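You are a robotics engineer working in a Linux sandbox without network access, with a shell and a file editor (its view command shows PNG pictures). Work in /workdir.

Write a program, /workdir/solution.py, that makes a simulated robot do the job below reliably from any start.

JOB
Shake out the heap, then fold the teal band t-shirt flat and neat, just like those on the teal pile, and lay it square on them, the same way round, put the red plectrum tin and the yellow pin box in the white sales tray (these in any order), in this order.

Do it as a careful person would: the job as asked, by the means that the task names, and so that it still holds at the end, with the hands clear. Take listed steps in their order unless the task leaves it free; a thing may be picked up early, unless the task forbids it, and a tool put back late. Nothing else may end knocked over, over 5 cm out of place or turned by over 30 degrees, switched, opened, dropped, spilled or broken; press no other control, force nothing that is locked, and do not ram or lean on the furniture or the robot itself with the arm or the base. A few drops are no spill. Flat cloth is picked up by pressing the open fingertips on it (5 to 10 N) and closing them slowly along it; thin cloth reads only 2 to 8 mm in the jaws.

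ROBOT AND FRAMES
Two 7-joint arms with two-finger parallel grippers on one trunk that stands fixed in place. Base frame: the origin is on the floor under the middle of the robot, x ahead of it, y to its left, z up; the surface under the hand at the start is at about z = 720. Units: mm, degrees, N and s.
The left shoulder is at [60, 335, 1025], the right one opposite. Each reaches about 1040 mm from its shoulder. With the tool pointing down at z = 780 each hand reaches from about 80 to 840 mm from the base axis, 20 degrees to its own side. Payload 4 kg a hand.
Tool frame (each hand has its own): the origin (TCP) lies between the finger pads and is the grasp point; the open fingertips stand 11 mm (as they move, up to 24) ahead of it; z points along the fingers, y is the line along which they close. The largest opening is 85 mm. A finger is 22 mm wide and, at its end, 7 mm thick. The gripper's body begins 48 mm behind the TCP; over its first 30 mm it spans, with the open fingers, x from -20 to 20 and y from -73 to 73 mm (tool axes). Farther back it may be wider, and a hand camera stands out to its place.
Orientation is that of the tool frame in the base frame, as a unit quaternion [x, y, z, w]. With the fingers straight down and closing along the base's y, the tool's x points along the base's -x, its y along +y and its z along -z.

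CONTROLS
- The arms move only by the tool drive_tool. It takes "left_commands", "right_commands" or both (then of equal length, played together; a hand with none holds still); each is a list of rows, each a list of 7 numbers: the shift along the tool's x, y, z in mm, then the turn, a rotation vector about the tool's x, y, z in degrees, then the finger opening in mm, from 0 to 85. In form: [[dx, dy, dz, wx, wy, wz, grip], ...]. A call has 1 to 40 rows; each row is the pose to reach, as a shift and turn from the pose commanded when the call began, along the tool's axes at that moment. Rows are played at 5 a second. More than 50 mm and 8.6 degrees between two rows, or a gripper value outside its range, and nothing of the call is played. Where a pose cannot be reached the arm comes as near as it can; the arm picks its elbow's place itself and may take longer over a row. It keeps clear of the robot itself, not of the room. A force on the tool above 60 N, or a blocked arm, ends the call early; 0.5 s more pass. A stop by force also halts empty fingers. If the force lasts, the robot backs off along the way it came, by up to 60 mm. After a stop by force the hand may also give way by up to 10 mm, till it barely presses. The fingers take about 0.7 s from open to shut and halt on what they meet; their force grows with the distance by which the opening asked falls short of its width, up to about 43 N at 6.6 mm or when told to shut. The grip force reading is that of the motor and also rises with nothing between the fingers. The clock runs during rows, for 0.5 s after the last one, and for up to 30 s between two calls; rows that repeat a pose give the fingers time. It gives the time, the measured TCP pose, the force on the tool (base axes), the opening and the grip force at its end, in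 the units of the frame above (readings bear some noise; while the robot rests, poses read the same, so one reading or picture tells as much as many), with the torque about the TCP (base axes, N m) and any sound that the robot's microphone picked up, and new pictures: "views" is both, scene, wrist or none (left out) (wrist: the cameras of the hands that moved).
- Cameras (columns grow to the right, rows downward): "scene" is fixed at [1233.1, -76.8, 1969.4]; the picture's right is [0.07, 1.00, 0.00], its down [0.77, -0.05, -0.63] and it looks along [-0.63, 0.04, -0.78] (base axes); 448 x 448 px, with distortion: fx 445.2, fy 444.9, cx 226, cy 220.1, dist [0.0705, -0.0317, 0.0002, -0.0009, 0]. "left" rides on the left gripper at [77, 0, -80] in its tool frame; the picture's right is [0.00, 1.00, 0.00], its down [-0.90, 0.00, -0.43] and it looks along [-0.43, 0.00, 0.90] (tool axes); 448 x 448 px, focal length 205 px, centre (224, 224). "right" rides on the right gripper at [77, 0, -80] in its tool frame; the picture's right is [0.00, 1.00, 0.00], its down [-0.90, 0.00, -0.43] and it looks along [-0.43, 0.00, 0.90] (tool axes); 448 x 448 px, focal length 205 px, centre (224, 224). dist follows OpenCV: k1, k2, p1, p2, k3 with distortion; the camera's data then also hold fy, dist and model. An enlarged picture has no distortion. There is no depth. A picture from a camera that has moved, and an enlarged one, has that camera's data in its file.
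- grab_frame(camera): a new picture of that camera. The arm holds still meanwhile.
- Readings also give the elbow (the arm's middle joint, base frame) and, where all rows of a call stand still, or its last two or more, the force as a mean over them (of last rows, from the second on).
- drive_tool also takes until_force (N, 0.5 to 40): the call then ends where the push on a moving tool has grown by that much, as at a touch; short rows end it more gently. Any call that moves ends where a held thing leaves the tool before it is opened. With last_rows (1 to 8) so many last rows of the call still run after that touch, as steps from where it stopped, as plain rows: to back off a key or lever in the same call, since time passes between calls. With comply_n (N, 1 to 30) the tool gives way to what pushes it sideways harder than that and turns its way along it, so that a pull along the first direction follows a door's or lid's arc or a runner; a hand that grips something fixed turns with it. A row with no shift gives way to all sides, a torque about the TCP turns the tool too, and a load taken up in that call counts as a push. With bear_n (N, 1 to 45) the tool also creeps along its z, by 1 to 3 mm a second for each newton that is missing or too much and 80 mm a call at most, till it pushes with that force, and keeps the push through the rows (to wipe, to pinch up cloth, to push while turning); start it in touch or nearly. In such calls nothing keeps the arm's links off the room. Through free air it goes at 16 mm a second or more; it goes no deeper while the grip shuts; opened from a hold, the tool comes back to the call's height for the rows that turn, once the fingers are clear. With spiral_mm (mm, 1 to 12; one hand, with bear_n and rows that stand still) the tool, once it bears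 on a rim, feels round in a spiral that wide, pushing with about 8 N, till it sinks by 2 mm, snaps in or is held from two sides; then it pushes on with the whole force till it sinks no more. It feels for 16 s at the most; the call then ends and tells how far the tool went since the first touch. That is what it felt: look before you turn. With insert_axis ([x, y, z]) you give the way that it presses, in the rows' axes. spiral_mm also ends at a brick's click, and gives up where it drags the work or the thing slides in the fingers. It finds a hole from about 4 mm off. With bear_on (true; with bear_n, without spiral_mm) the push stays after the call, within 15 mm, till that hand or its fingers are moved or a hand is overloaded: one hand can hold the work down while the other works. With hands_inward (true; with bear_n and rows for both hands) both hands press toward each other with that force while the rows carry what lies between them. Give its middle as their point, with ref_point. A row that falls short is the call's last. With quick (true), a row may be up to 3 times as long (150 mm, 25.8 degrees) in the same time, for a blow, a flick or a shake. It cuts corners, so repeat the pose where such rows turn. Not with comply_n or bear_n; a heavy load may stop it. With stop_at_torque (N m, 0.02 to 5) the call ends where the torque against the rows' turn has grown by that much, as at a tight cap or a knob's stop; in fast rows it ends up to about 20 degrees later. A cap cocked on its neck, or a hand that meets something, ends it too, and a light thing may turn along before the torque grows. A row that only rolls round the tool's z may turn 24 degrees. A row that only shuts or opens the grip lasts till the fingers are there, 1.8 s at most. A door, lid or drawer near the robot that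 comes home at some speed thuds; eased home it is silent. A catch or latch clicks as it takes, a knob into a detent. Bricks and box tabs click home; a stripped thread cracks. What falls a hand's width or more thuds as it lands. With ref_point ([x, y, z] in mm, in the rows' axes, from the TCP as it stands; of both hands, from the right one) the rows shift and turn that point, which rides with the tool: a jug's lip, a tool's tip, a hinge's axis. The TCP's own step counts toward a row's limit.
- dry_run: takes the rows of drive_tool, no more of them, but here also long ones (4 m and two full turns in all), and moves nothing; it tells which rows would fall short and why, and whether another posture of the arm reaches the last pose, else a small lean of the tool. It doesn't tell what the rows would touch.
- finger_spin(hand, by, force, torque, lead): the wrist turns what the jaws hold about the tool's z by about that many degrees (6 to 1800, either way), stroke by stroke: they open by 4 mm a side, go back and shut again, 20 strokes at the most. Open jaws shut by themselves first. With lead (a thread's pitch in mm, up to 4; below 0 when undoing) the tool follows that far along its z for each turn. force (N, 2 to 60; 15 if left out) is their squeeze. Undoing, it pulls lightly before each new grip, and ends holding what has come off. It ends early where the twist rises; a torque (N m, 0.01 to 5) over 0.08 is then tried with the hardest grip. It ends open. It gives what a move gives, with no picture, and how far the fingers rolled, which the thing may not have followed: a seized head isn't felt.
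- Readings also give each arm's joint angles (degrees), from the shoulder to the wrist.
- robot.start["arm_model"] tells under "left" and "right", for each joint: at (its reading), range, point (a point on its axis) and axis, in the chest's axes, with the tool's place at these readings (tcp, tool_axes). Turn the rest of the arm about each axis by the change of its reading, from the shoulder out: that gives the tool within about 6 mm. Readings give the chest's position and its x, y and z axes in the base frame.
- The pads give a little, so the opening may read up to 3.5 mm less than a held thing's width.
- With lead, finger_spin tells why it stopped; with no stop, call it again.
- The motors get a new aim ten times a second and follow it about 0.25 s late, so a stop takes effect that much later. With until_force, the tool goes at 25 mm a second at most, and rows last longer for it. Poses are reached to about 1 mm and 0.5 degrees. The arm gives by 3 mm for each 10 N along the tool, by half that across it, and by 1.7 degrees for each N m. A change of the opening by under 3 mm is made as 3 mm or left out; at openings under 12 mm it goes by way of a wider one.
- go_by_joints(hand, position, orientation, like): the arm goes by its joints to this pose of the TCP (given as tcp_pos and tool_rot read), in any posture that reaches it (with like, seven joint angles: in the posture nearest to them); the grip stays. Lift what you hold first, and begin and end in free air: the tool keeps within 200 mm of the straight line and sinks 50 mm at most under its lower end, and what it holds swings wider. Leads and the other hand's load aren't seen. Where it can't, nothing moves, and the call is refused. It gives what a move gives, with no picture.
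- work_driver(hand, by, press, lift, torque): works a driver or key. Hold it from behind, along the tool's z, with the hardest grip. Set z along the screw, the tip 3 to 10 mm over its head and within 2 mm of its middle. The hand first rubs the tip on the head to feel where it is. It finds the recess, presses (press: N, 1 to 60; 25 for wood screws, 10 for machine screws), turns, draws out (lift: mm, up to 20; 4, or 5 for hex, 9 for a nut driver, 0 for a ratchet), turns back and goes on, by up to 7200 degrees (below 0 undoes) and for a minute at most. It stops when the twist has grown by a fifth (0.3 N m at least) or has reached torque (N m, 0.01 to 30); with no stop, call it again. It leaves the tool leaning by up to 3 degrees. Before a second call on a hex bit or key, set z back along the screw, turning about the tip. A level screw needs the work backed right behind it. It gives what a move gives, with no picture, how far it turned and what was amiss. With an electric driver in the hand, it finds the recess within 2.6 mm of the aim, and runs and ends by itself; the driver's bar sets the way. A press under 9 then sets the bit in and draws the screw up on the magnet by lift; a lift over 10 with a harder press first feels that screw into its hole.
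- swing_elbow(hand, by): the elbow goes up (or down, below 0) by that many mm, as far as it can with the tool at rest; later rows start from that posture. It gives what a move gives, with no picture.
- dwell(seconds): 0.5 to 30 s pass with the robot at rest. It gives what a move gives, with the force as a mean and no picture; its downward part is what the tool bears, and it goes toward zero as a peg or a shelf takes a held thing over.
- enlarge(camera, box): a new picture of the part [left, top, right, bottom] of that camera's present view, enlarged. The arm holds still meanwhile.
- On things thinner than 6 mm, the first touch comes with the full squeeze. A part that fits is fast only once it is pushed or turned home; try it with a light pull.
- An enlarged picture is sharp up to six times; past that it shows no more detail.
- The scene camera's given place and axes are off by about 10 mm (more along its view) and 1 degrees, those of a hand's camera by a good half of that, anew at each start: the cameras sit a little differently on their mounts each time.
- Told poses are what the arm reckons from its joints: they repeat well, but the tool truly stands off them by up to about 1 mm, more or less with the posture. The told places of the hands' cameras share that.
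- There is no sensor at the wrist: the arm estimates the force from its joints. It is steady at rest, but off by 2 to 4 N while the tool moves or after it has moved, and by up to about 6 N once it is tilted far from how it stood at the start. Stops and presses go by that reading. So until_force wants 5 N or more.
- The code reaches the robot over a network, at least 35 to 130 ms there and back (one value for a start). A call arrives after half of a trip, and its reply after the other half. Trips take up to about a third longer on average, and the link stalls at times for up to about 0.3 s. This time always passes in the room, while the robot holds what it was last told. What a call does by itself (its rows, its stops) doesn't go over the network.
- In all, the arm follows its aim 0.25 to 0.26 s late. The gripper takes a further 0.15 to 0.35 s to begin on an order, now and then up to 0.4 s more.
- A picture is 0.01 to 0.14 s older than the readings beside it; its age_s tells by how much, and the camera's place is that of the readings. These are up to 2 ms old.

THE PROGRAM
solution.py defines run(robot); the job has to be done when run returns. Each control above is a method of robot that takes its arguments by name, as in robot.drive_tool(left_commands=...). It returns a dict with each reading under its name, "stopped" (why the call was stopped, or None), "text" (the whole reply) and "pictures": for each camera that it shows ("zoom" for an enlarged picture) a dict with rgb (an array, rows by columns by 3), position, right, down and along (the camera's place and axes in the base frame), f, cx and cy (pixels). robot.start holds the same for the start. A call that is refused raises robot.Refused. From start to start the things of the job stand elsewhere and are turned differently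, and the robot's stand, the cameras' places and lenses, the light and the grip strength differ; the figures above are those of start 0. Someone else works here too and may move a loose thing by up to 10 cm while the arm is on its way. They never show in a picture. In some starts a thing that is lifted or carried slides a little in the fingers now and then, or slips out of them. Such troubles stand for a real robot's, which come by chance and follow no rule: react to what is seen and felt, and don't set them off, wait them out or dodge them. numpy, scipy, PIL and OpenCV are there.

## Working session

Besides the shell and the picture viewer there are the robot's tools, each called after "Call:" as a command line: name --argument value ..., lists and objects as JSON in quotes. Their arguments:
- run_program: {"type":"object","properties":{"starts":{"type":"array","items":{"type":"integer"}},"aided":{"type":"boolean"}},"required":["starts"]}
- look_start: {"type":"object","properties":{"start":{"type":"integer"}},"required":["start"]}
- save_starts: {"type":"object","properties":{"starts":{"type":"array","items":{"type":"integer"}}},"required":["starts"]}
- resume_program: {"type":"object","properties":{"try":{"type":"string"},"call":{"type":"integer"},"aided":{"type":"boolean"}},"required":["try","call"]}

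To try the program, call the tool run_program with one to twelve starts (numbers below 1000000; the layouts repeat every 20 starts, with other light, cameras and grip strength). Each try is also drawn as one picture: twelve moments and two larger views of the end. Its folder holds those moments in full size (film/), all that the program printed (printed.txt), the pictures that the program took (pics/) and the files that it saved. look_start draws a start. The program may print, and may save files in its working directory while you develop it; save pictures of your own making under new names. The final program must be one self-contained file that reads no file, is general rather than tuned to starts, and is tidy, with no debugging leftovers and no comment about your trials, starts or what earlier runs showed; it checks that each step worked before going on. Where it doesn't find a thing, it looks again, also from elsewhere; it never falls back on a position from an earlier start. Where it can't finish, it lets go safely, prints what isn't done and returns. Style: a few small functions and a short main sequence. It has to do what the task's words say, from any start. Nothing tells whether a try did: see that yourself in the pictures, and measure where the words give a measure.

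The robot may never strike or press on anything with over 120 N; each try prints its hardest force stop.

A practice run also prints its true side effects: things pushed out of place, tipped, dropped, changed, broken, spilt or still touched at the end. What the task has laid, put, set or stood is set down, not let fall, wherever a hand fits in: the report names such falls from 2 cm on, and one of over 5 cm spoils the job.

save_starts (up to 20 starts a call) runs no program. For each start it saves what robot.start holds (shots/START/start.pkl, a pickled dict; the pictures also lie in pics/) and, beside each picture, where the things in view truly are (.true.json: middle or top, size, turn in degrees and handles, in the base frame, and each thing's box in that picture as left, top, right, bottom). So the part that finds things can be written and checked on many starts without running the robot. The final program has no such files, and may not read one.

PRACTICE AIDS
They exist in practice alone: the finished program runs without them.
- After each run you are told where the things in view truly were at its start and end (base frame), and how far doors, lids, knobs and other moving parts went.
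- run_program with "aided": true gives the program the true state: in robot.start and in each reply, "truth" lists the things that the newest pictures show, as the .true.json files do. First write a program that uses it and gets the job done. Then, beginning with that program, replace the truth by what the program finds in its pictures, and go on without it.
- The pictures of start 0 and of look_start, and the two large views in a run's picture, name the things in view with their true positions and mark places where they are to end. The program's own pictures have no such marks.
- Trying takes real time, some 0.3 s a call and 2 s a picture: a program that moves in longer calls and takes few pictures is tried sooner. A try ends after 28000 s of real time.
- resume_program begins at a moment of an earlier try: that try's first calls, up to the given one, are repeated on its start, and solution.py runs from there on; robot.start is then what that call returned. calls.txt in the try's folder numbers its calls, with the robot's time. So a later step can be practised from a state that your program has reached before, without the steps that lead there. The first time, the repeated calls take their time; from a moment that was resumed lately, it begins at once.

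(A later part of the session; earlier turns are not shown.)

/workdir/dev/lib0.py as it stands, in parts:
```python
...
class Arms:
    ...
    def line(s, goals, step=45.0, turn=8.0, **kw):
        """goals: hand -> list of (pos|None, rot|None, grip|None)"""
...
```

Call:
run_program --starts '[0,6,8,10,11,12]' --aided true

```text
start 0: the program ran to its end; ended at 96 s after 49 calls; force stops 0; side effects: none; picture: runs/005_start0/film.png
truly, at the start (base frame, mm): teal band t-shirt middle [496.0, 383.0, 751.0], its own corners (two of the hem, then the upper outer ends) [[521.0, 320.0, 722.0], [497.0, 374.0, 721.0], [577.0, 446.0, 721.0], [444.0, 307.0, 721.0]], the middle of its top edge [472.0, 482.0, 722.0], 20% lying open; red plectrum tin middle [440.0, -403.0, 758.0], turned -90.0 degrees; tray top [446.0, -507.0, 752.0], turned -90.0 degrees; yellow pin box middle [443.0, -335.0, 759.0], turned -90.0 degrees; folded teal t-shirt middle [610.0, -447.0, 800.0], turned -90.0 degrees; folded teal t-shirt middle [617.0, -441.0, 779.0], turned -89.0 degrees; folded teal t-shirt middle [610.0, -450.0, 758.0], turned -92.0 degrees; black merch board middle [564.0, -446.0, 734.0], turned -90.0 degrees; white sales tray middle [446.0, -507.0, 756.0], turned -90.0 degrees; blue lead plug middle [670.0, 247.0, 727.0], turned -178.0 degrees; blue lead plug middle [740.0, 247.0, 727.0], turned -1.0 degrees; blue jack lead middle [706.0, 400.0, 724.0]; red lead plug middle [820.0, 247.0, 727.0], turned -1.0 degrees
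truly, at the end (base frame, mm): teal band t-shirt middle [603.0, -47.0, 725.0], its own corners (two of the hem, then the upper outer ends) [[459.0, -159.0, 749.0], [459.0, 91.0, 738.0], [725.0, 186.0, 723.0], [729.0, -208.0, 739.0]], the middle of its top edge [795.0, -65.0, 722.0], 84% lying open; red plectrum tin middle [440.0, -403.0, 758.0], turned -90.0 degrees; tray top [446.0, -507.0, 752.0], turned -90.0 degrees; yellow pin box middle [443.0, -335.0, 759.0], turned -90.0 degrees; folded teal t-shirt middle [610.0, -447.0, 800.0], turned -90.0 degrees; blue lead plug middle [670.0, 247.0, 727.0], turned -178.0 degrees; blue lead plug middle [740.0, 247.0, 727.0], turned -1.0 degrees; folded teal t-shirt middle [617.0, -441.0, 779.0], turned -89.0 degrees

start 6: the program ran to its end; ended at 94 s after 49 calls; force stops 0; side effects: none; picture: runs/005_start6/film.png
truly, at the start (base frame, mm): teal band t-shirt middle [494.0, 366.0, 751.0], its own corners (two of the hem, then the upper outer ends) [[502.0, 298.0, 722.0], [493.0, 356.0, 721.0], [588.0, 408.0, 721.0], [425.0, 305.0, 721.0]], the middle of its top edge [494.0, 467.0, 722.0], 20% lying open; red plectrum tin middle [445.0, -422.0, 758.0], turned -86.0 degrees; tray top [459.0, -525.0, 752.0], turned -86.0 degrees; yellow pin box middle [444.0, -354.0, 759.0], turned -86.0 degrees; folded teal t-shirt middle [618.0, -454.0, 800.0], turned -86.0 degrees; folded teal t-shirt middle [625.0, -445.0, 779.0], turned -85.0 degrees; blue lead plug middle [670.0, 247.0, 727.0], turned -178.0 degrees; folded teal t-shirt middle [620.0, -454.0, 758.0], turned -88.0 degrees; black merch board middle [573.0, -456.0, 734.0], turned -86.0 degrees; white sales tray middle [459.0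, -525.0, 756.0], turned -86.0 degrees; blue lead plug middle [740.0, 247.0, 727.0], turned -1.0 degrees; blue jack lead middle [706.0, 400.0, 724.0]; red lead plug middle [820.0, 247.0, 727.0], turned -1.0 degrees
truly, at the end (base frame, mm): teal band t-shirt middle [513.0, -116.0, 732.0], its own corners (two of the hem, then the upper outer ends) [[644.0, -259.0, 722.0], [644.0, -4.0, 724.0], [477.0, 108.0, 731.0], [494.0, -219.0, 733.0]], the middle of its top edge [537.0, -99.0, 726.0], 50% lying open; red plectrum tin middle [445.0, -422.0, 758.0], turned -86.0 degrees; tray top [459.0, -525.0, 752.0], turned -86.0 degrees; yellow pin box middle [444.0, -354.0, 759.0], turned -86.0 degrees; folded teal t-shirt middle [618.0, -454.0, 800.0], turned -86.0 degrees; blue lead plug middle [670.0, 247.0, 727.0], turned -178.0 degrees; folded teal t-shirt middle [625.0, -445.0, 779.0], turned -85.0 degrees; blue lead plug middle [740.0, 247.0, 727.0], turned -1.0 degrees

start 8: the program ran to its end; ended at 89 s after 49 calls; force stops 0; side effects: none; picture: runs/005_start8/film.png
truly, at the start (base frame, mm): teal band t-shirt middle [501.0, 359.0, 751.0], its own corners (two of the hem, then the upper outer ends) [[516.0, 293.0, 722.0], [501.0, 349.0, 722.0], [591.0, 411.0, 721.0], [438.0, 291.0, 721.0]], the middle of its top edge [490.0, 459.0, 722.0], 20% lying open; red plectrum tin middle [466.0, -421.0, 758.0], turned -84.0 degrees; tray top [483.0, -524.0, 752.0], turned -84.0 degrees; yellow pin box middle [461.0, -353.0, 759.0], turned -84.0 degrees; folded teal t-shirt middle [639.0, -446.0, 800.0], turned -84.0 degrees; folded teal t-shirt middle [646.0, -435.0, 779.0], turned -83.0 degrees; folded teal t-shirt middle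 [642.0, -444.0, 758.0], turned -85.0 degrees; black merch board middle [594.0, -450.0, 734.0], turned -84.0 degrees; white sales tray middle [483.0, -524.0, 756.0], turned -84.0 degrees; blue lead plug middle [670.0, 247.0, 727.0], turned -178.0 degrees; blue lead plug middle [740.0, 247.0, 727.0], turned -1.0 degrees; red lead plug middle [820.0, 247.0, 727.0], turned -1.0 degrees
truly, at the end (base frame, mm): teal band t-shirt middle [539.0, 0.0, 730.0], its own corners (two of the hem, then the upper outer ends) [[705.0, -192.0, 722.0], [733.0, 90.0, 723.0], [437.0, 220.0, 736.0], [444.0, -176.0, 734.0]], the middle of its top edge [518.0, 27.0, 739.0], 65% lying open; red plectrum tin middle [466.0, -421.0, 758.0], turned -84.0 degrees; tray top [483.0, -524.0, 752.0], turned -84.0 degrees; yellow pin box middle [461.0, -353.0, 759.0], turned -84.0 degrees; folded teal t-shirt middle [639.0, -446.0, 800.0], turned -84.0 degrees; blue lead plug middle [670.0, 247.0, 727.0], turned -178.0 degrees; folded teal t-shirt middle [646.0, -435.0, 779.0], turned -83.0 degrees; blue lead plug middle [740.0, 247.0, 727.0], turned -1.0 degrees
truly, parts that move: tester test button slides from 0 (shut) to 3 (open) mm: -0 at the start, -0 to -0 on the way, -0 at the end

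start 10: the program ran to its end; ended at 87 s after 49 calls; force stops 0; side effects: none; picture: runs/005_start10/film.png
truly, at the start (base frame, mm): teal band t-shirt middle [514.0, 404.0, 751.0], its own corners (two of the hem, then the upper outer ends) [[522.0, 336.0, 722.0], [513.0, 395.0, 722.0], [609.0, 446.0, 721.0], [444.0, 343.0, 721.0]], the middle of its top edge [514.0, 505.0, 722.0], 21% lying open; red plectrum tin middle [448.0, -389.0, 758.0], turned -84.0 degrees; tray top [466.0, -491.0, 752.0], turned -84.0 degrees; yellow pin box middle [444.0, -321.0, 759.0], turned -84.0 degrees; folded teal t-shirt middle [622.0, -413.0, 800.0], turned -84.0 degrees; folded teal t-shirt middle [628.0, -402.0, 779.0], turned -83.0 degrees; folded teal t-shirt middle [624.0, -411.0, 758.0], turned -85.0 degrees; black merch board middle [577.0, -417.0, 734.0], turned -84.0 degrees; blue lead plug middle [670.0, 297.0, 727.0], turned -178.0 degrees; white sales tray middle [466.0, -491.0, 756.0], turned -84.0 degrees; blue lead plug middle [740.0, 297.0, 727.0], turned -1.0 degrees; blue jack lead middle [706.0, 450.0, 724.0]; red lead plug middle [820.0, 297.0, 727.0], turned -1.0 degrees
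truly, at the end (base frame, mm): teal band t-shirt middle [540.0, -2.0, 726.0], its own corners (two of the hem, then the upper outer ends) [[757.0, -137.0, 723.0], [731.0, 153.0, 728.0], [469.0, 219.0, 748.0], [445.0, -238.0, 733.0]], the middle of its top edge [507.0, -14.0, 726.0], 75% lying open; red plectrum tin middle [448.0, -389.0, 758.0], turned -84.0 degrees; tray top [466.0, -491.0, 752.0], turned -84.0 degrees; yellow pin box middle [444.0, -321.0, 759.0], turned -84.0 degrees; folded teal t-shirt middle [622.0, -413.0, 800.0], turned -84.0 degrees; blue lead plug middle [669.0, 298.0, 727.0], turned -12.0 degrees; folded teal t-shirt middle [628.0, -402.0, 779.0], turned -83.0 degrees; blue lead plug middle [740.0, 297.0, 727.0], turned -1.0 degrees
truly, parts that move: tester test button slides from 0 (shut) to 3 (open) mm: -0 at the start, -0 to -0 on the way, -0 at the end

start 11: the program crashed; ended at 86 s after 42 calls; force stops 0; side effects: kt tee is still touched; picture: runs/005_start11/film.png
truly, at the start (base frame, mm): teal band t-shirt middle [443.0, 443.0, 751.0], its own corners (two of the hem, then the upper outer ends) [[432.0, 376.0, 722.0], [439.0, 434.0, 722.0], [545.0, 458.0, 721.0], [359.0, 403.0, 721.0]], the middle of its top edge [470.0, 540.0, 722.0], 21% lying open; red plectrum tin middle [398.0, -370.0, 758.0], turned -89.0 degrees; tray top [407.0, -474.0, 752.0], turned -89.0 degrees; yellow pin box middle [399.0, -302.0, 759.0], turned -89.0 degrees; folded teal t-shirt middle [569.0, -409.0, 800.0], turned -89.0 degrees; folded teal t-shirt middle [577.0, -402.0, 779.0], turned -88.0 degrees; folded teal t-shirt middle [570.0, -411.0, 758.0], turned -90.0 degrees; black merch board middle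 [524.0, -409.0, 734.0], turned -89.0 degrees; blue lead plug middle [620.0, 297.0, 727.0], turned -178.0 degrees; white sales tray middle [407.0, -474.0, 756.0], turned -89.0 degrees; blue lead plug middle [690.0, 297.0, 727.0], turned -1.0 degrees; red lead plug middle [770.0, 297.0, 727.0], turned -1.0 degrees; blue jack lead middle [656.0, 450.0, 724.0]; red lead plug middle [830.0, 297.0, 727.0], turned -178.0 degrees
truly, at the end (base frame, mm): teal band t-shirt middle [735.0, 167.0, 967.0], its own corners (two of the hem, then the upper outer ends) [[699.0, 91.0, 759.0], [680.0, 157.0, 860.0], [695.0, 218.0, 1120.0], [806.0, 84.0, 821.0]], the middle of its top edge [732.0, 254.0, 1000.0], 14% lying open; red plectrum tin middle [398.0, -370.0, 758.0], turned -89.0 degrees; tray top [407.0, -474.0, 752.0], turned -89.0 degrees; yellow pin box middle [399.0, -302.0, 759.0], turned -89.0 degrees; blue lead plug middle [690.0, 297.0, 727.0], turned -1.0 degrees; red lead plug middle [770.0, 297.0, 727.0], turned -1.0 degrees; blue lead plug middle [620.0, 297.0, 727.0], turned -178.0 degrees; folded teal t-shirt middle [569.0, -409.0, 800.0], turned -89.0 degrees
truly, parts that move: tester test button slides from 0 (shut) to 3 (open) mm: -0 at the start, -0 to -0 on the way, -0 at the end
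Traceback (most recent call last):
  File "solution.py", line 272, in run
    spread_lay(A, W + [90, 0], max(D, 255 if pair[0] < 2 else 420), 440)
    ~~~~~~~~~~^^^^^^^^^^^^^^^^^^^^^^^^^^^^^^^^^^^^^^^^^^^^^^^^^^^^^^^^^^
  File "solution.py", line 245, in spread_lay
    A.move({h: [Pose(A.place(h) + [0, 0, 100], step=50), P(h, depth * .3, TABLE + depth + 50), Pose(), Pose()] for h in HANDS})
    ~~~~~~^^^^^^^^^^^^^^^^^^^^^^^^^^^^^^^^^^^^^^^^^^^^^^^^^^^^^^^^^^^^^^^^^^^^^^^^^^^^^^^^^^^^^^^^^^^^^^^^^^^^^^^^^^^^^^^^^^^^^
  File "solution.py", line 135, in move
    return self.play(paths, **options)
           ~~~~~~~~~^^^^^^^^^^^^^^^^^^
  File "solution.py", line 152, in play
    raise Trouble(reply["stopped"])
<run_path>.Trouble: stopped in row 8 (right hand): the held thing left the tool; the commanded pose is now the measured one

start 12: the program crashed; ended at 37 s after 20 calls; force stops 0; side effects: kt board is still touched; kt tee is still touched; picture: runs/005_start12/film.png
truly, at the start (base frame, mm): teal band t-shirt middle [460.0, 429.0, 751.0], its own corners (two of the hem, then the upper outer ends) [[468.0, 361.0, 722.0], [459.0, 419.0, 721.0], [554.0, 470.0, 721.0], [391.0, 368.0, 721.0]], the middle of its top edge [460.0, 530.0, 722.0], 21% lying open; red plectrum tin middle [430.0, -320.0, 758.0], turned -99.0 degrees; tray top [421.0, -424.0, 752.0], turned -99.0 degrees; yellow pin box middle [443.0, -254.0, 759.0], turned -99.0 degrees; folded teal t-shirt middle [591.0, -389.0, 800.0], turned -99.0 degrees; folded teal t-shirt middle [597.0, -391.0, 779.0], turned -98.0 degrees; folded teal t-shirt middle [590.0, -398.0, 758.0], turned -100.0 degrees; black merch board middle [547.0, -381.0, 734.0], turned -99.0 degrees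; white sales tray middle [421.0, -424.0, 756.0], turned -99.0 degrees; blue lead plug middle [620.0, 297.0, 727.0], turned -178.0 degrees
truly, at the end (base frame, mm): teal band t-shirt middle [538.0, 19.0, 733.0], its own corners (two of the hem, then the upper outer ends) [[430.0, 50.0, 723.0], [576.0, 172.0, 722.0], [504.0, 205.0, 721.0], [477.0, -221.0, 738.0]], the middle of its top edge [442.0, -19.0, 727.0], 42% lying open; red plectrum tin middle [430.0, -320.0, 757.0], turned -99.0 degrees; tray top [421.0, -424.0, 751.0], turned -99.0 degrees; yellow pin box middle [443.0, -254.0, 758.0], turned -99.0 degrees; blue lead plug middle [620.0, 297.0, 727.0], turned -178.0 degrees; black merch board middle [547.0, -381.0, 734.0], turned -99.0 degrees; folded teal t-shirt middle [597.0, -391.0, 778.0], turned -98.0 degrees; folded teal t-shirt middle [590.0, -398.0, 757.0], turned -100.0 degrees; folded teal t-shirt middle [591.0, -389.0, 799.0], turned -99.0 degrees; blue lead plug middle [690.0, 297.0, 727.0], turned -1.0 degrees; white sales tray middle [421.0, -424.0, 755.0], turned -99.0 degrees; red lead plug middle [770.0, 297.0, 727.0], turned -1.0 degrees; blue jack lead middle [656.0, 450.0, 724.0]; red lead plug middle [830.0, 297.0, 727.0], turned -178.0 degrees; red jack lead middle [801.0, 448.0, 724.0]; cable tester middle [940.0, 310.0, 740.0], turned -90.0 degrees
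truly, parts that move: tester test button slides from 0 (shut) to 3 (open) mm: -0 at the start, -0 to -0 on the way, -0 at the end
Traceback (most recent call last):
  File "solution.py", line 264, in run
    pinch(A, s); D = np.linalg.norm(s["left"][0] - s["right"][0]); log("D", D)
    ~~~~~^^^^^^
  File "solution.py", line 234, in pinch
    A.move({h: goals.get(h, [park(A, h)]) for h in HANDS})
    ~~~~~~^^^^^^^^^^^^^^^^^^^^^^^^^^^^^^^^^^^^^^^^^^^^^^^^
  File "solution.py", line 135, in move
    return self.play(paths, **options)
           ~~~~~~~~~^^^^^^^^^^^^^^^^^^
  File "solution.py", line 156, in play
    raise Trouble(f"the {hand} hand fell short of {path[-1].place.round()}")
<run_path>.Trouble: the right hand fell short of [ 488. -210.  748.]
```

```bash
cd /workdir; cut -c1-250 runs/005_start0/log.txt | grep -v 'enlarge \(left\|right\)\|grab_frame right'; grep -h variant runs/005*/log.txt
```

```text
variant 0 [556.  -21.5]
#1 t=4.8 real=19 n=16 l [496.3, 402.6, 800.1] F[0.7, 1.0, 0.3] o=4.4 q=[-2, 37, 11, 107, -12, 37, 20] r [436.7, -453.9, 1100.3] F[-0.3, -0.7, 0.3] o=85.2 q=[-13, 8, 7, 88, -1, 80, 20]
#2 t=7.8 real=43 n=11 l [555.4, -93.2, 1048.0] F[-0.5, -0.8, -1.5] o=4.4 q=[43, 49, 10, 32, -8, 95, -38] r [436.9, -454.3, 1100.3] F[0.1, -1.8, -0.2] o=85.2 q=[-13, 8, 7, 88, -1, 80, 20]
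#3 enlarge scene [[610.0, -103.0, 857.0], [580.0, -97.0, 915.0], [545.0, -10.0, 785.0], [619.0, -115.0, 757.0]] [490.0, -93.0, 780.0] 0.12 1048.0
#4 t=10.1 real=63 n=8 l [556.5, 148.3, 764.6] F[-1.6, -0.7, 0.6] o=4.4 q=[24, 48, 6, 89, -7, 43, -14]
#5 t=12.5 real=75 n=8 l [545.7, 148.6, 1150.4] F[-0.7, 0.7, -0.9] o=84.8 q=[16, 22, 6, 61, -14, 89, -12] r [544.5, -190.0, 1147.6] F[0.5, -0.5, -0.8] o=85.2 q=[6, 20, -3, 65, -12, 87, -9]
#6 grab_frame left [[622.0, 4.0, 722.0], [570.0, 63.0, 722.0], [532.0, 36.0, 721.0], [603.0, -116.0, 728.0]] [475.0, -73.0, 740.0] 0.28 785.0
corner 3
#10 t=15.5 real=90 n=5 l [439.6, 454.9, 1097.7] F[-0.9, -0.6, -0.1] o=84.8 q=[-6, 9, 16, 88, -3, 80, 22] r [595.6, -96.7, 750.2] F[0.1, -0.9, -0.2] o=45.2 q=[35, 56, 23, 76, -25, 52, -70]
#11 t=23.0 real=172 n=5 r [597.1, -95.5, 746.1] F[1.1, -0.3, 6.8] o=4.4 q=[35, 57, 22, 76, -25, 51, -70]
#12 t=26.6 real=213 n=11 l [440.4, 455.3, 1100.2] F[-1.6, 0.6, -0.8] o=84.8 q=[-5, 9, 16, 87, -3, 80, 21] r [517.3, 179.7, 1290.9] F[-0.6, 0.1, -0.2] o=4.4 q=[53, 29, 12, 35, -9, 77, -45]
#13 enlarge scene [[500.0, 171.0, 944.0], [509.0, 237.0, 789.0], [481.0, 182.0, 822.0], [543.0, 180.0, 1288.0]] [554.0, 178.0, 1053.0] 0.12 1292.0
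#14 t=30.5 real=250 n=12 r [519.4, -251.4, 767.7] F[0.5, -1.2, -0.7] o=4.0 q=[17, 43, 11, 103, -12, 35, 1]
#15 t=33.5 real=263 n=8 l [546.5, 149.4, 1149.7] F[-1.2, 0.0, -0.7] o=84.8 q=[17, 22, 7, 62, -15, 89, -12] r [547.4, -192.5, 1149.1] F[-0.6, -0.1, 0.5] o=85.2 q=[15, 20, 12, 65, -18, 88, -5]
#16 grab_frame left [[487.0, 14.0, 729.0], [526.0, 207.0, 725.0], [507.0, 81.0, 721.0], [543.0, -271.0, 727.0]] [512.0, -96.0, 722.0] 0.49 753.0
corner 1
#20 t=36.3 real=278 n=5 l [518.6, 189.1, 748.0] F[-1.2, -0.9, -1.1] o=44.8 q=[28, 46, 16, 100, -21, 36, -63] r [530.1, -258.3, 748.5] F[0.0, -1.3, 1.0] o=45.2 q=[20, 46, 18, 101, -22, 36, -31]
#21 t=44.5 real=360 n=5 l [520.1, 188.4, 745.7] F[-0.5, -1.4, 8.0] o=2.4 q=[27, 47, 16, 100, -21, 35, -62] r [530.4, -259.9, 743.9] F[-1.6, -2.4, 5.4] o=4.0 q=[20, 47, 18, 101, -22, 35, -31]
D 449.9615084404224
#22 t=47.1 real=388 n=9 l [656.3, 201.6, 1094.3] F[-0.9, 0.3, -0.6] o=2.4 q=[5, 40, 0, 41, -15, 95, -6] r [654.2, -244.9, 1096.9] F[0.7, -0.2, -1.3] o=4.0 q=[3, 38, 8, 45, -21, 94, 1]
#23 enlarge scene [[670.0, 0.0, 867.0], [672.0, 198.0, 1081.0], [607.0, 70.0, 780.0], [672.0, -243.0, 1082.0]] [643.0, -161.0, 880.0] 0.21 1099.0
#24 t=49.8 real=414 n=9 l [406.0, 205.1, 761.1] F[-1.0, 0.5, -0.2] o=2.4 q=[-2, 38, -12, 125, -25, 17, 16] r [406.7, -245.8, 761.2] F[0.8, 0.4, 0.5] o=4.0 q=[-4, 37, -6, 126, -35, 20, 32]
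#25 t=52.6 real=436 n=9 l [575.5, 147.9, 1149.8] F[0.6, -0.3, -1.3] o=85.2 q=[10, 27, -6, 54, -10, 91, -15] r [576.9, -190.5, 1149.3] F[0.5, -0.3, 0.6] o=85.2 q=[10, 25, 6, 57, -16, 91, -6]
#26 grab_frame left [[593.0, 2.0, 731.0], [408.0, 215.0, 740.0], [666.0, 74.0, 723.0], [407.0, -272.0, 734.0]] [572.0, -163.0, 723.0] 0.61 754.0
pair [2, 3] D 406.45493431033333
#30 t=55.0 real=444 n=5 l [652.2, 64.6, 749.6] F[0.3, 1.0, -0.8] o=45.2 q=[26, 63, 4, 57, -5, 60, -46] r [402.7, -254.0, 746.8] F[-0.3, -0.6, 0.3] o=45.2 q=[21, 38, 12, 126, -24, 18, -59]
#31 t=62.6 real=528 n=5 l [652.4, 64.8, 745.6] F[-1.9, -0.4, 7.2] o=4.8 q=[26, 63, 4, 57, -4, 59, -46] r [403.6, -253.4, 746.4] F[-0.9, 0.7, 6.9] o=4.4 q=[21, 38, 12, 126, -25, 18, -58]
#32 t=65.8 real=573 n=12 l [779.0, 189.3, 1205.6] F[0.7, -3.3, -0.7] o=3.6 q=[1, 39, -8, 32, -13, 75, -6] r [779.5, -228.7, 1204.8] F[-0.2, 1.5, -0.4] o=4.0 q=[2, 38, 5, 33, -23, 77, 1]
#33 enlarge scene [[751.0, -192.0, 875.0], [772.0, 114.0, 861.0], [800.0, 189.0, 1210.0], [800.0, -226.0, 1204.0]] [824.0, -51.0, 1164.0] 0.21 1211.0
#34 t=69.2 real=604 n=13 l [448.7, 189.2, 759.6] F[-1.8, -4.5, -0.5] o=3.6 q=[-1, 41, -14, 117, -16, 21, 6] r [447.5, -232.7, 761.1] F[0.9, 3.5, 0.0] o=4.0 q=[-2, 40, -5, 118, -30, 24, 24]
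#35 t=72.2 real=619 n=8 l [576.5, 149.3, 1148.8] F[-1.1, 0.5, -0.2] o=84.8 q=[6, 28, -12, 53, -6, 91, -17] r [576.3, -190.6, 1149.1] F[0.3, -1.4, 0.3] o=85.2 q=[10, 25, 4, 57, -15, 90, -7]
#36 grab_frame left [[674.0, -211.0, 722.0], [719.0, 104.0, 730.0], [461.0, 207.0, 747.0], [406.0, -252.0, 736.0]] [486.0, -26.0, 726.0] 0.72 749.0
pair [1, 0] D 291.11040921631377
#40 t=74.2 real=626 n=5 l [708.1, 92.7, 753.6] F[-0.8, 0.1, 2.7] o=44.8 q=[21, 69, 2, 42, -2, 69, -55] r [668.1, -194.5, 751.1] F[-0.3, -1.1, 2.2] o=45.2 q=[21, 60, 20, 65, -20, 57, -62]
#41 t=86.2 real=731 n=5 l [706.6, 91.9, 745.0] F[-1.7, -0.5, 6.7] o=4.0 q=[20, 70, 2, 42, -3, 68, -55] r [666.9, -194.1, 745.5] F[-0.6, 0.3, 6.9] o=3.6 q=[21, 61, 19, 66, -20, 56, -61]
#42 t=89.5 real=756 n=10 l [778.8, 121.6, 1203.3] F[0.1, 0.0, -1.1] o=3.6 q=[6, 40, -12, 32, -8, 72, -12] r [780.3, -166.7, 1203.7] F[0.1, -1.0, -0.4] o=3.6 q=[6, 40, 2, 32, -20, 75, -6]
#43 enlarge scene [[806.0, -160.0, 1194.0], [800.0, 118.0, 1201.0], [846.0, 131.0, 843.0], [851.0, -166.0, 847.0]] [778.0, -39.0, 777.0] 0.13 1202.0
#44 t=92.9 real=781 n=13 l [447.0, 121.6, 759.3] F[-0.3, -2.6, -0.1] o=3.6 q=[7, 42, -15, 114, -12, 20, -8] r [445.0, -169.9, 761.6] F[1.3, 2.3, 0.2] o=3.6 q=[7, 40, -7, 117, -27, 23, 13]
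#45 t=95.9 real=795 n=9 l [636.4, 147.2, 1150.1] F[-1.2, 0.9, -0.9] o=84.8 q=[6, 37, -15, 38, -3, 95, -17] r [636.3, -190.4, 1150.3] F[-0.8, -1.4, -0.9] o=84.8 q=[7, 34, 1, 43, -14, 94, -8]
#46 grab_frame left [[459.0, -159.0, 749.0], [459.0, 91.0, 738.0], [725.0, 186.0, 723.0], [729.0, -208.0, 739.0]] [795.0, -65.0, 722.0] 0.84 758.0
variant 0 [556.  -21.5]
variant 1 [574.    3.5]
variant 1 [503.  27.]
variant 1 [520.  34.]
variant 1 [554. -35.]
variant 1 [561.  -35.5]
```

```bash
cd /workdir; cat > dev/vis.py <<'EOF'
import sys, glob, pickle, numpy as np, cv2
def project(pic, pts):
    d = pts - pic["position"]; z = np.maximum(d @ pic["along"], 1e-3)
    return pic["cx"] + pic["f"] * (d @ pic["right"]) / z, pic["cy"] + pic["f"] * (d @ pic["down"]) / z
def top(pic, c, half=330, cell=1.5, z=724):
    g = np.arange(half, -half, -cell)
    X, Y = np.meshgrid(c[0] + g, c[1] + g, indexing="ij")
    u, v = project(pic, np.dstack([X, Y, np.full_like(X, z)]))
    return cv2.remap(pic["rgb"], (u - .5).astype("f4"), (v - .5).astype("f4"), cv2.INTER_CUBIC)
def tile(f, cell=1.5, half=330):
    p, t = pickle.load(open(f, 'rb')); c = t['centre']
    im = top(p, c, half, cell).copy()
    for k, q in enumerate(t['own_corners'] + [t['neck']]):
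        px = (int((c[1] + half - q[1]) / cell), int((c[0] + half - q[0]) / cell))
        cv2.circle(im, px, 2, (255, 0, 255), -1); cv2.putText(im, '0123n'[k], (px[0] + 4, px[1]), 0, .5, (255, 255, 0), 1)
    cv2.putText(im, f.replace('runs/', '') + f" {t['lies_open']}", (3, 12), 0, .4, (255, 255, 255), 1)
    return im
def grid(ims, cols, out):
    while len(ims) % cols: ims.append(np.zeros_like(ims[0]))
    cv2.imwrite(out, np.vstack([np.hstack(ims[i:i + cols]) for i in range(0, len(ims), cols)])[..., ::-1])
if __name__ == '__main__':
    grid([tile(f, float(sys.argv[3])) for f in sys.argv[4:]], int(sys.argv[2]), sys.argv[1])
EOF
python3 dev/vis.py v/a.png 5 1.7 runs/005_start{0,6,8,10}/pic0{06,16,26,36,46}.pkl
```

```text
(no output)
```

View /workdir/v/a.png

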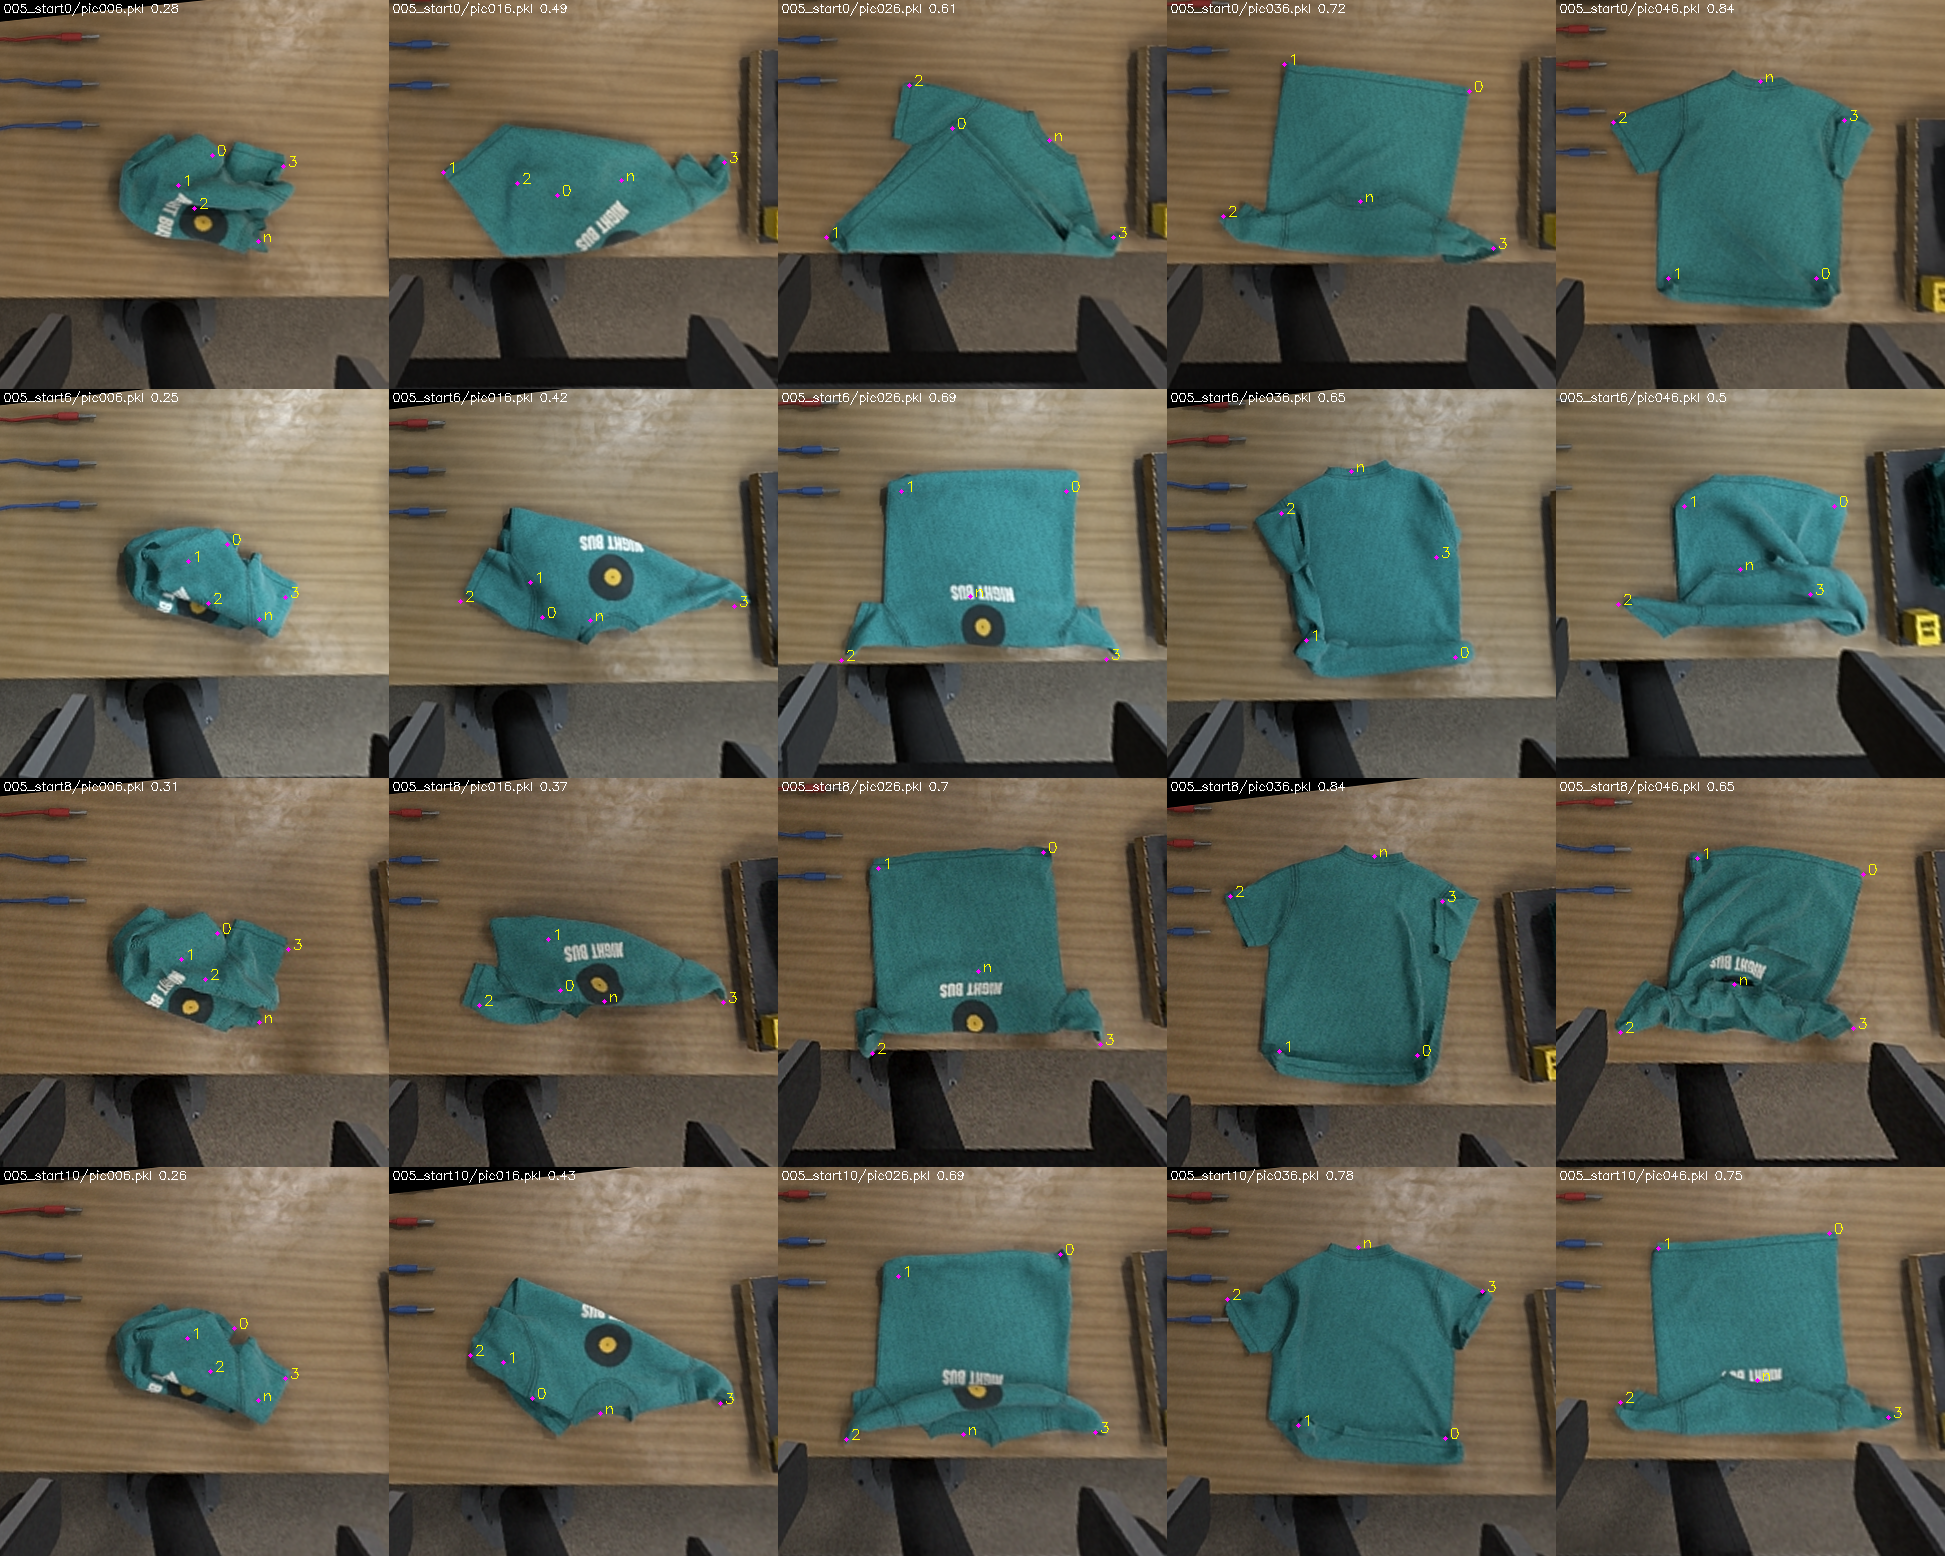

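```bash
cd /workdir; cat > dev/t1.py <<'EOF'
import sys; sys.path.insert(0,'dev')
from vis import *
ims=[]
for f in ['runs/005_start0/pic047.pkl','runs/005_start8/pic037.pkl']:
    p,t=pickle.load(open(f,'rb')); c=np.round(np.array(t['centre'][:2])/50)*50
    im=top(p,c,300,0.625,z=722).copy()
    for k in range(0,961,80):
        cv2.line(im,(k,0),(k,959),(255,255,255),1) if k==480 else cv2.line(im,(k,0),(k,12),(255,255,255),1)
        cv2.putText(im,str(int(c[1]+300-k*.625)),(k+2,24),0,.4,(255,255,255),1); cv2.putText(im,str(int(c[0]+300-k*.625)),(2,k+4),0,.4,(255,255,255),1)
        for j in range(0,961,80): cv2.circle(im,(k,j),1,(255,255,255),-1)
    print(t['own_corners'],t['neck'])
    ims.append(im)
grid(ims,2,'v/a.png')
EOF
python3 dev/t1.py
```

```text
[[459.0, -159.0, 749.0], [459.0, 91.0, 738.0], [725.0, 186.0, 723.0], [729.0, -208.0, 739.0]] [795.0, -65.0, 722.0]
[[468.0, -149.0, 754.0], [474.0, 85.0, 744.0], [738.0, 168.0, 728.0], [729.0, -193.0, 733.0]] [805.0, -77.0, 722.0]
```

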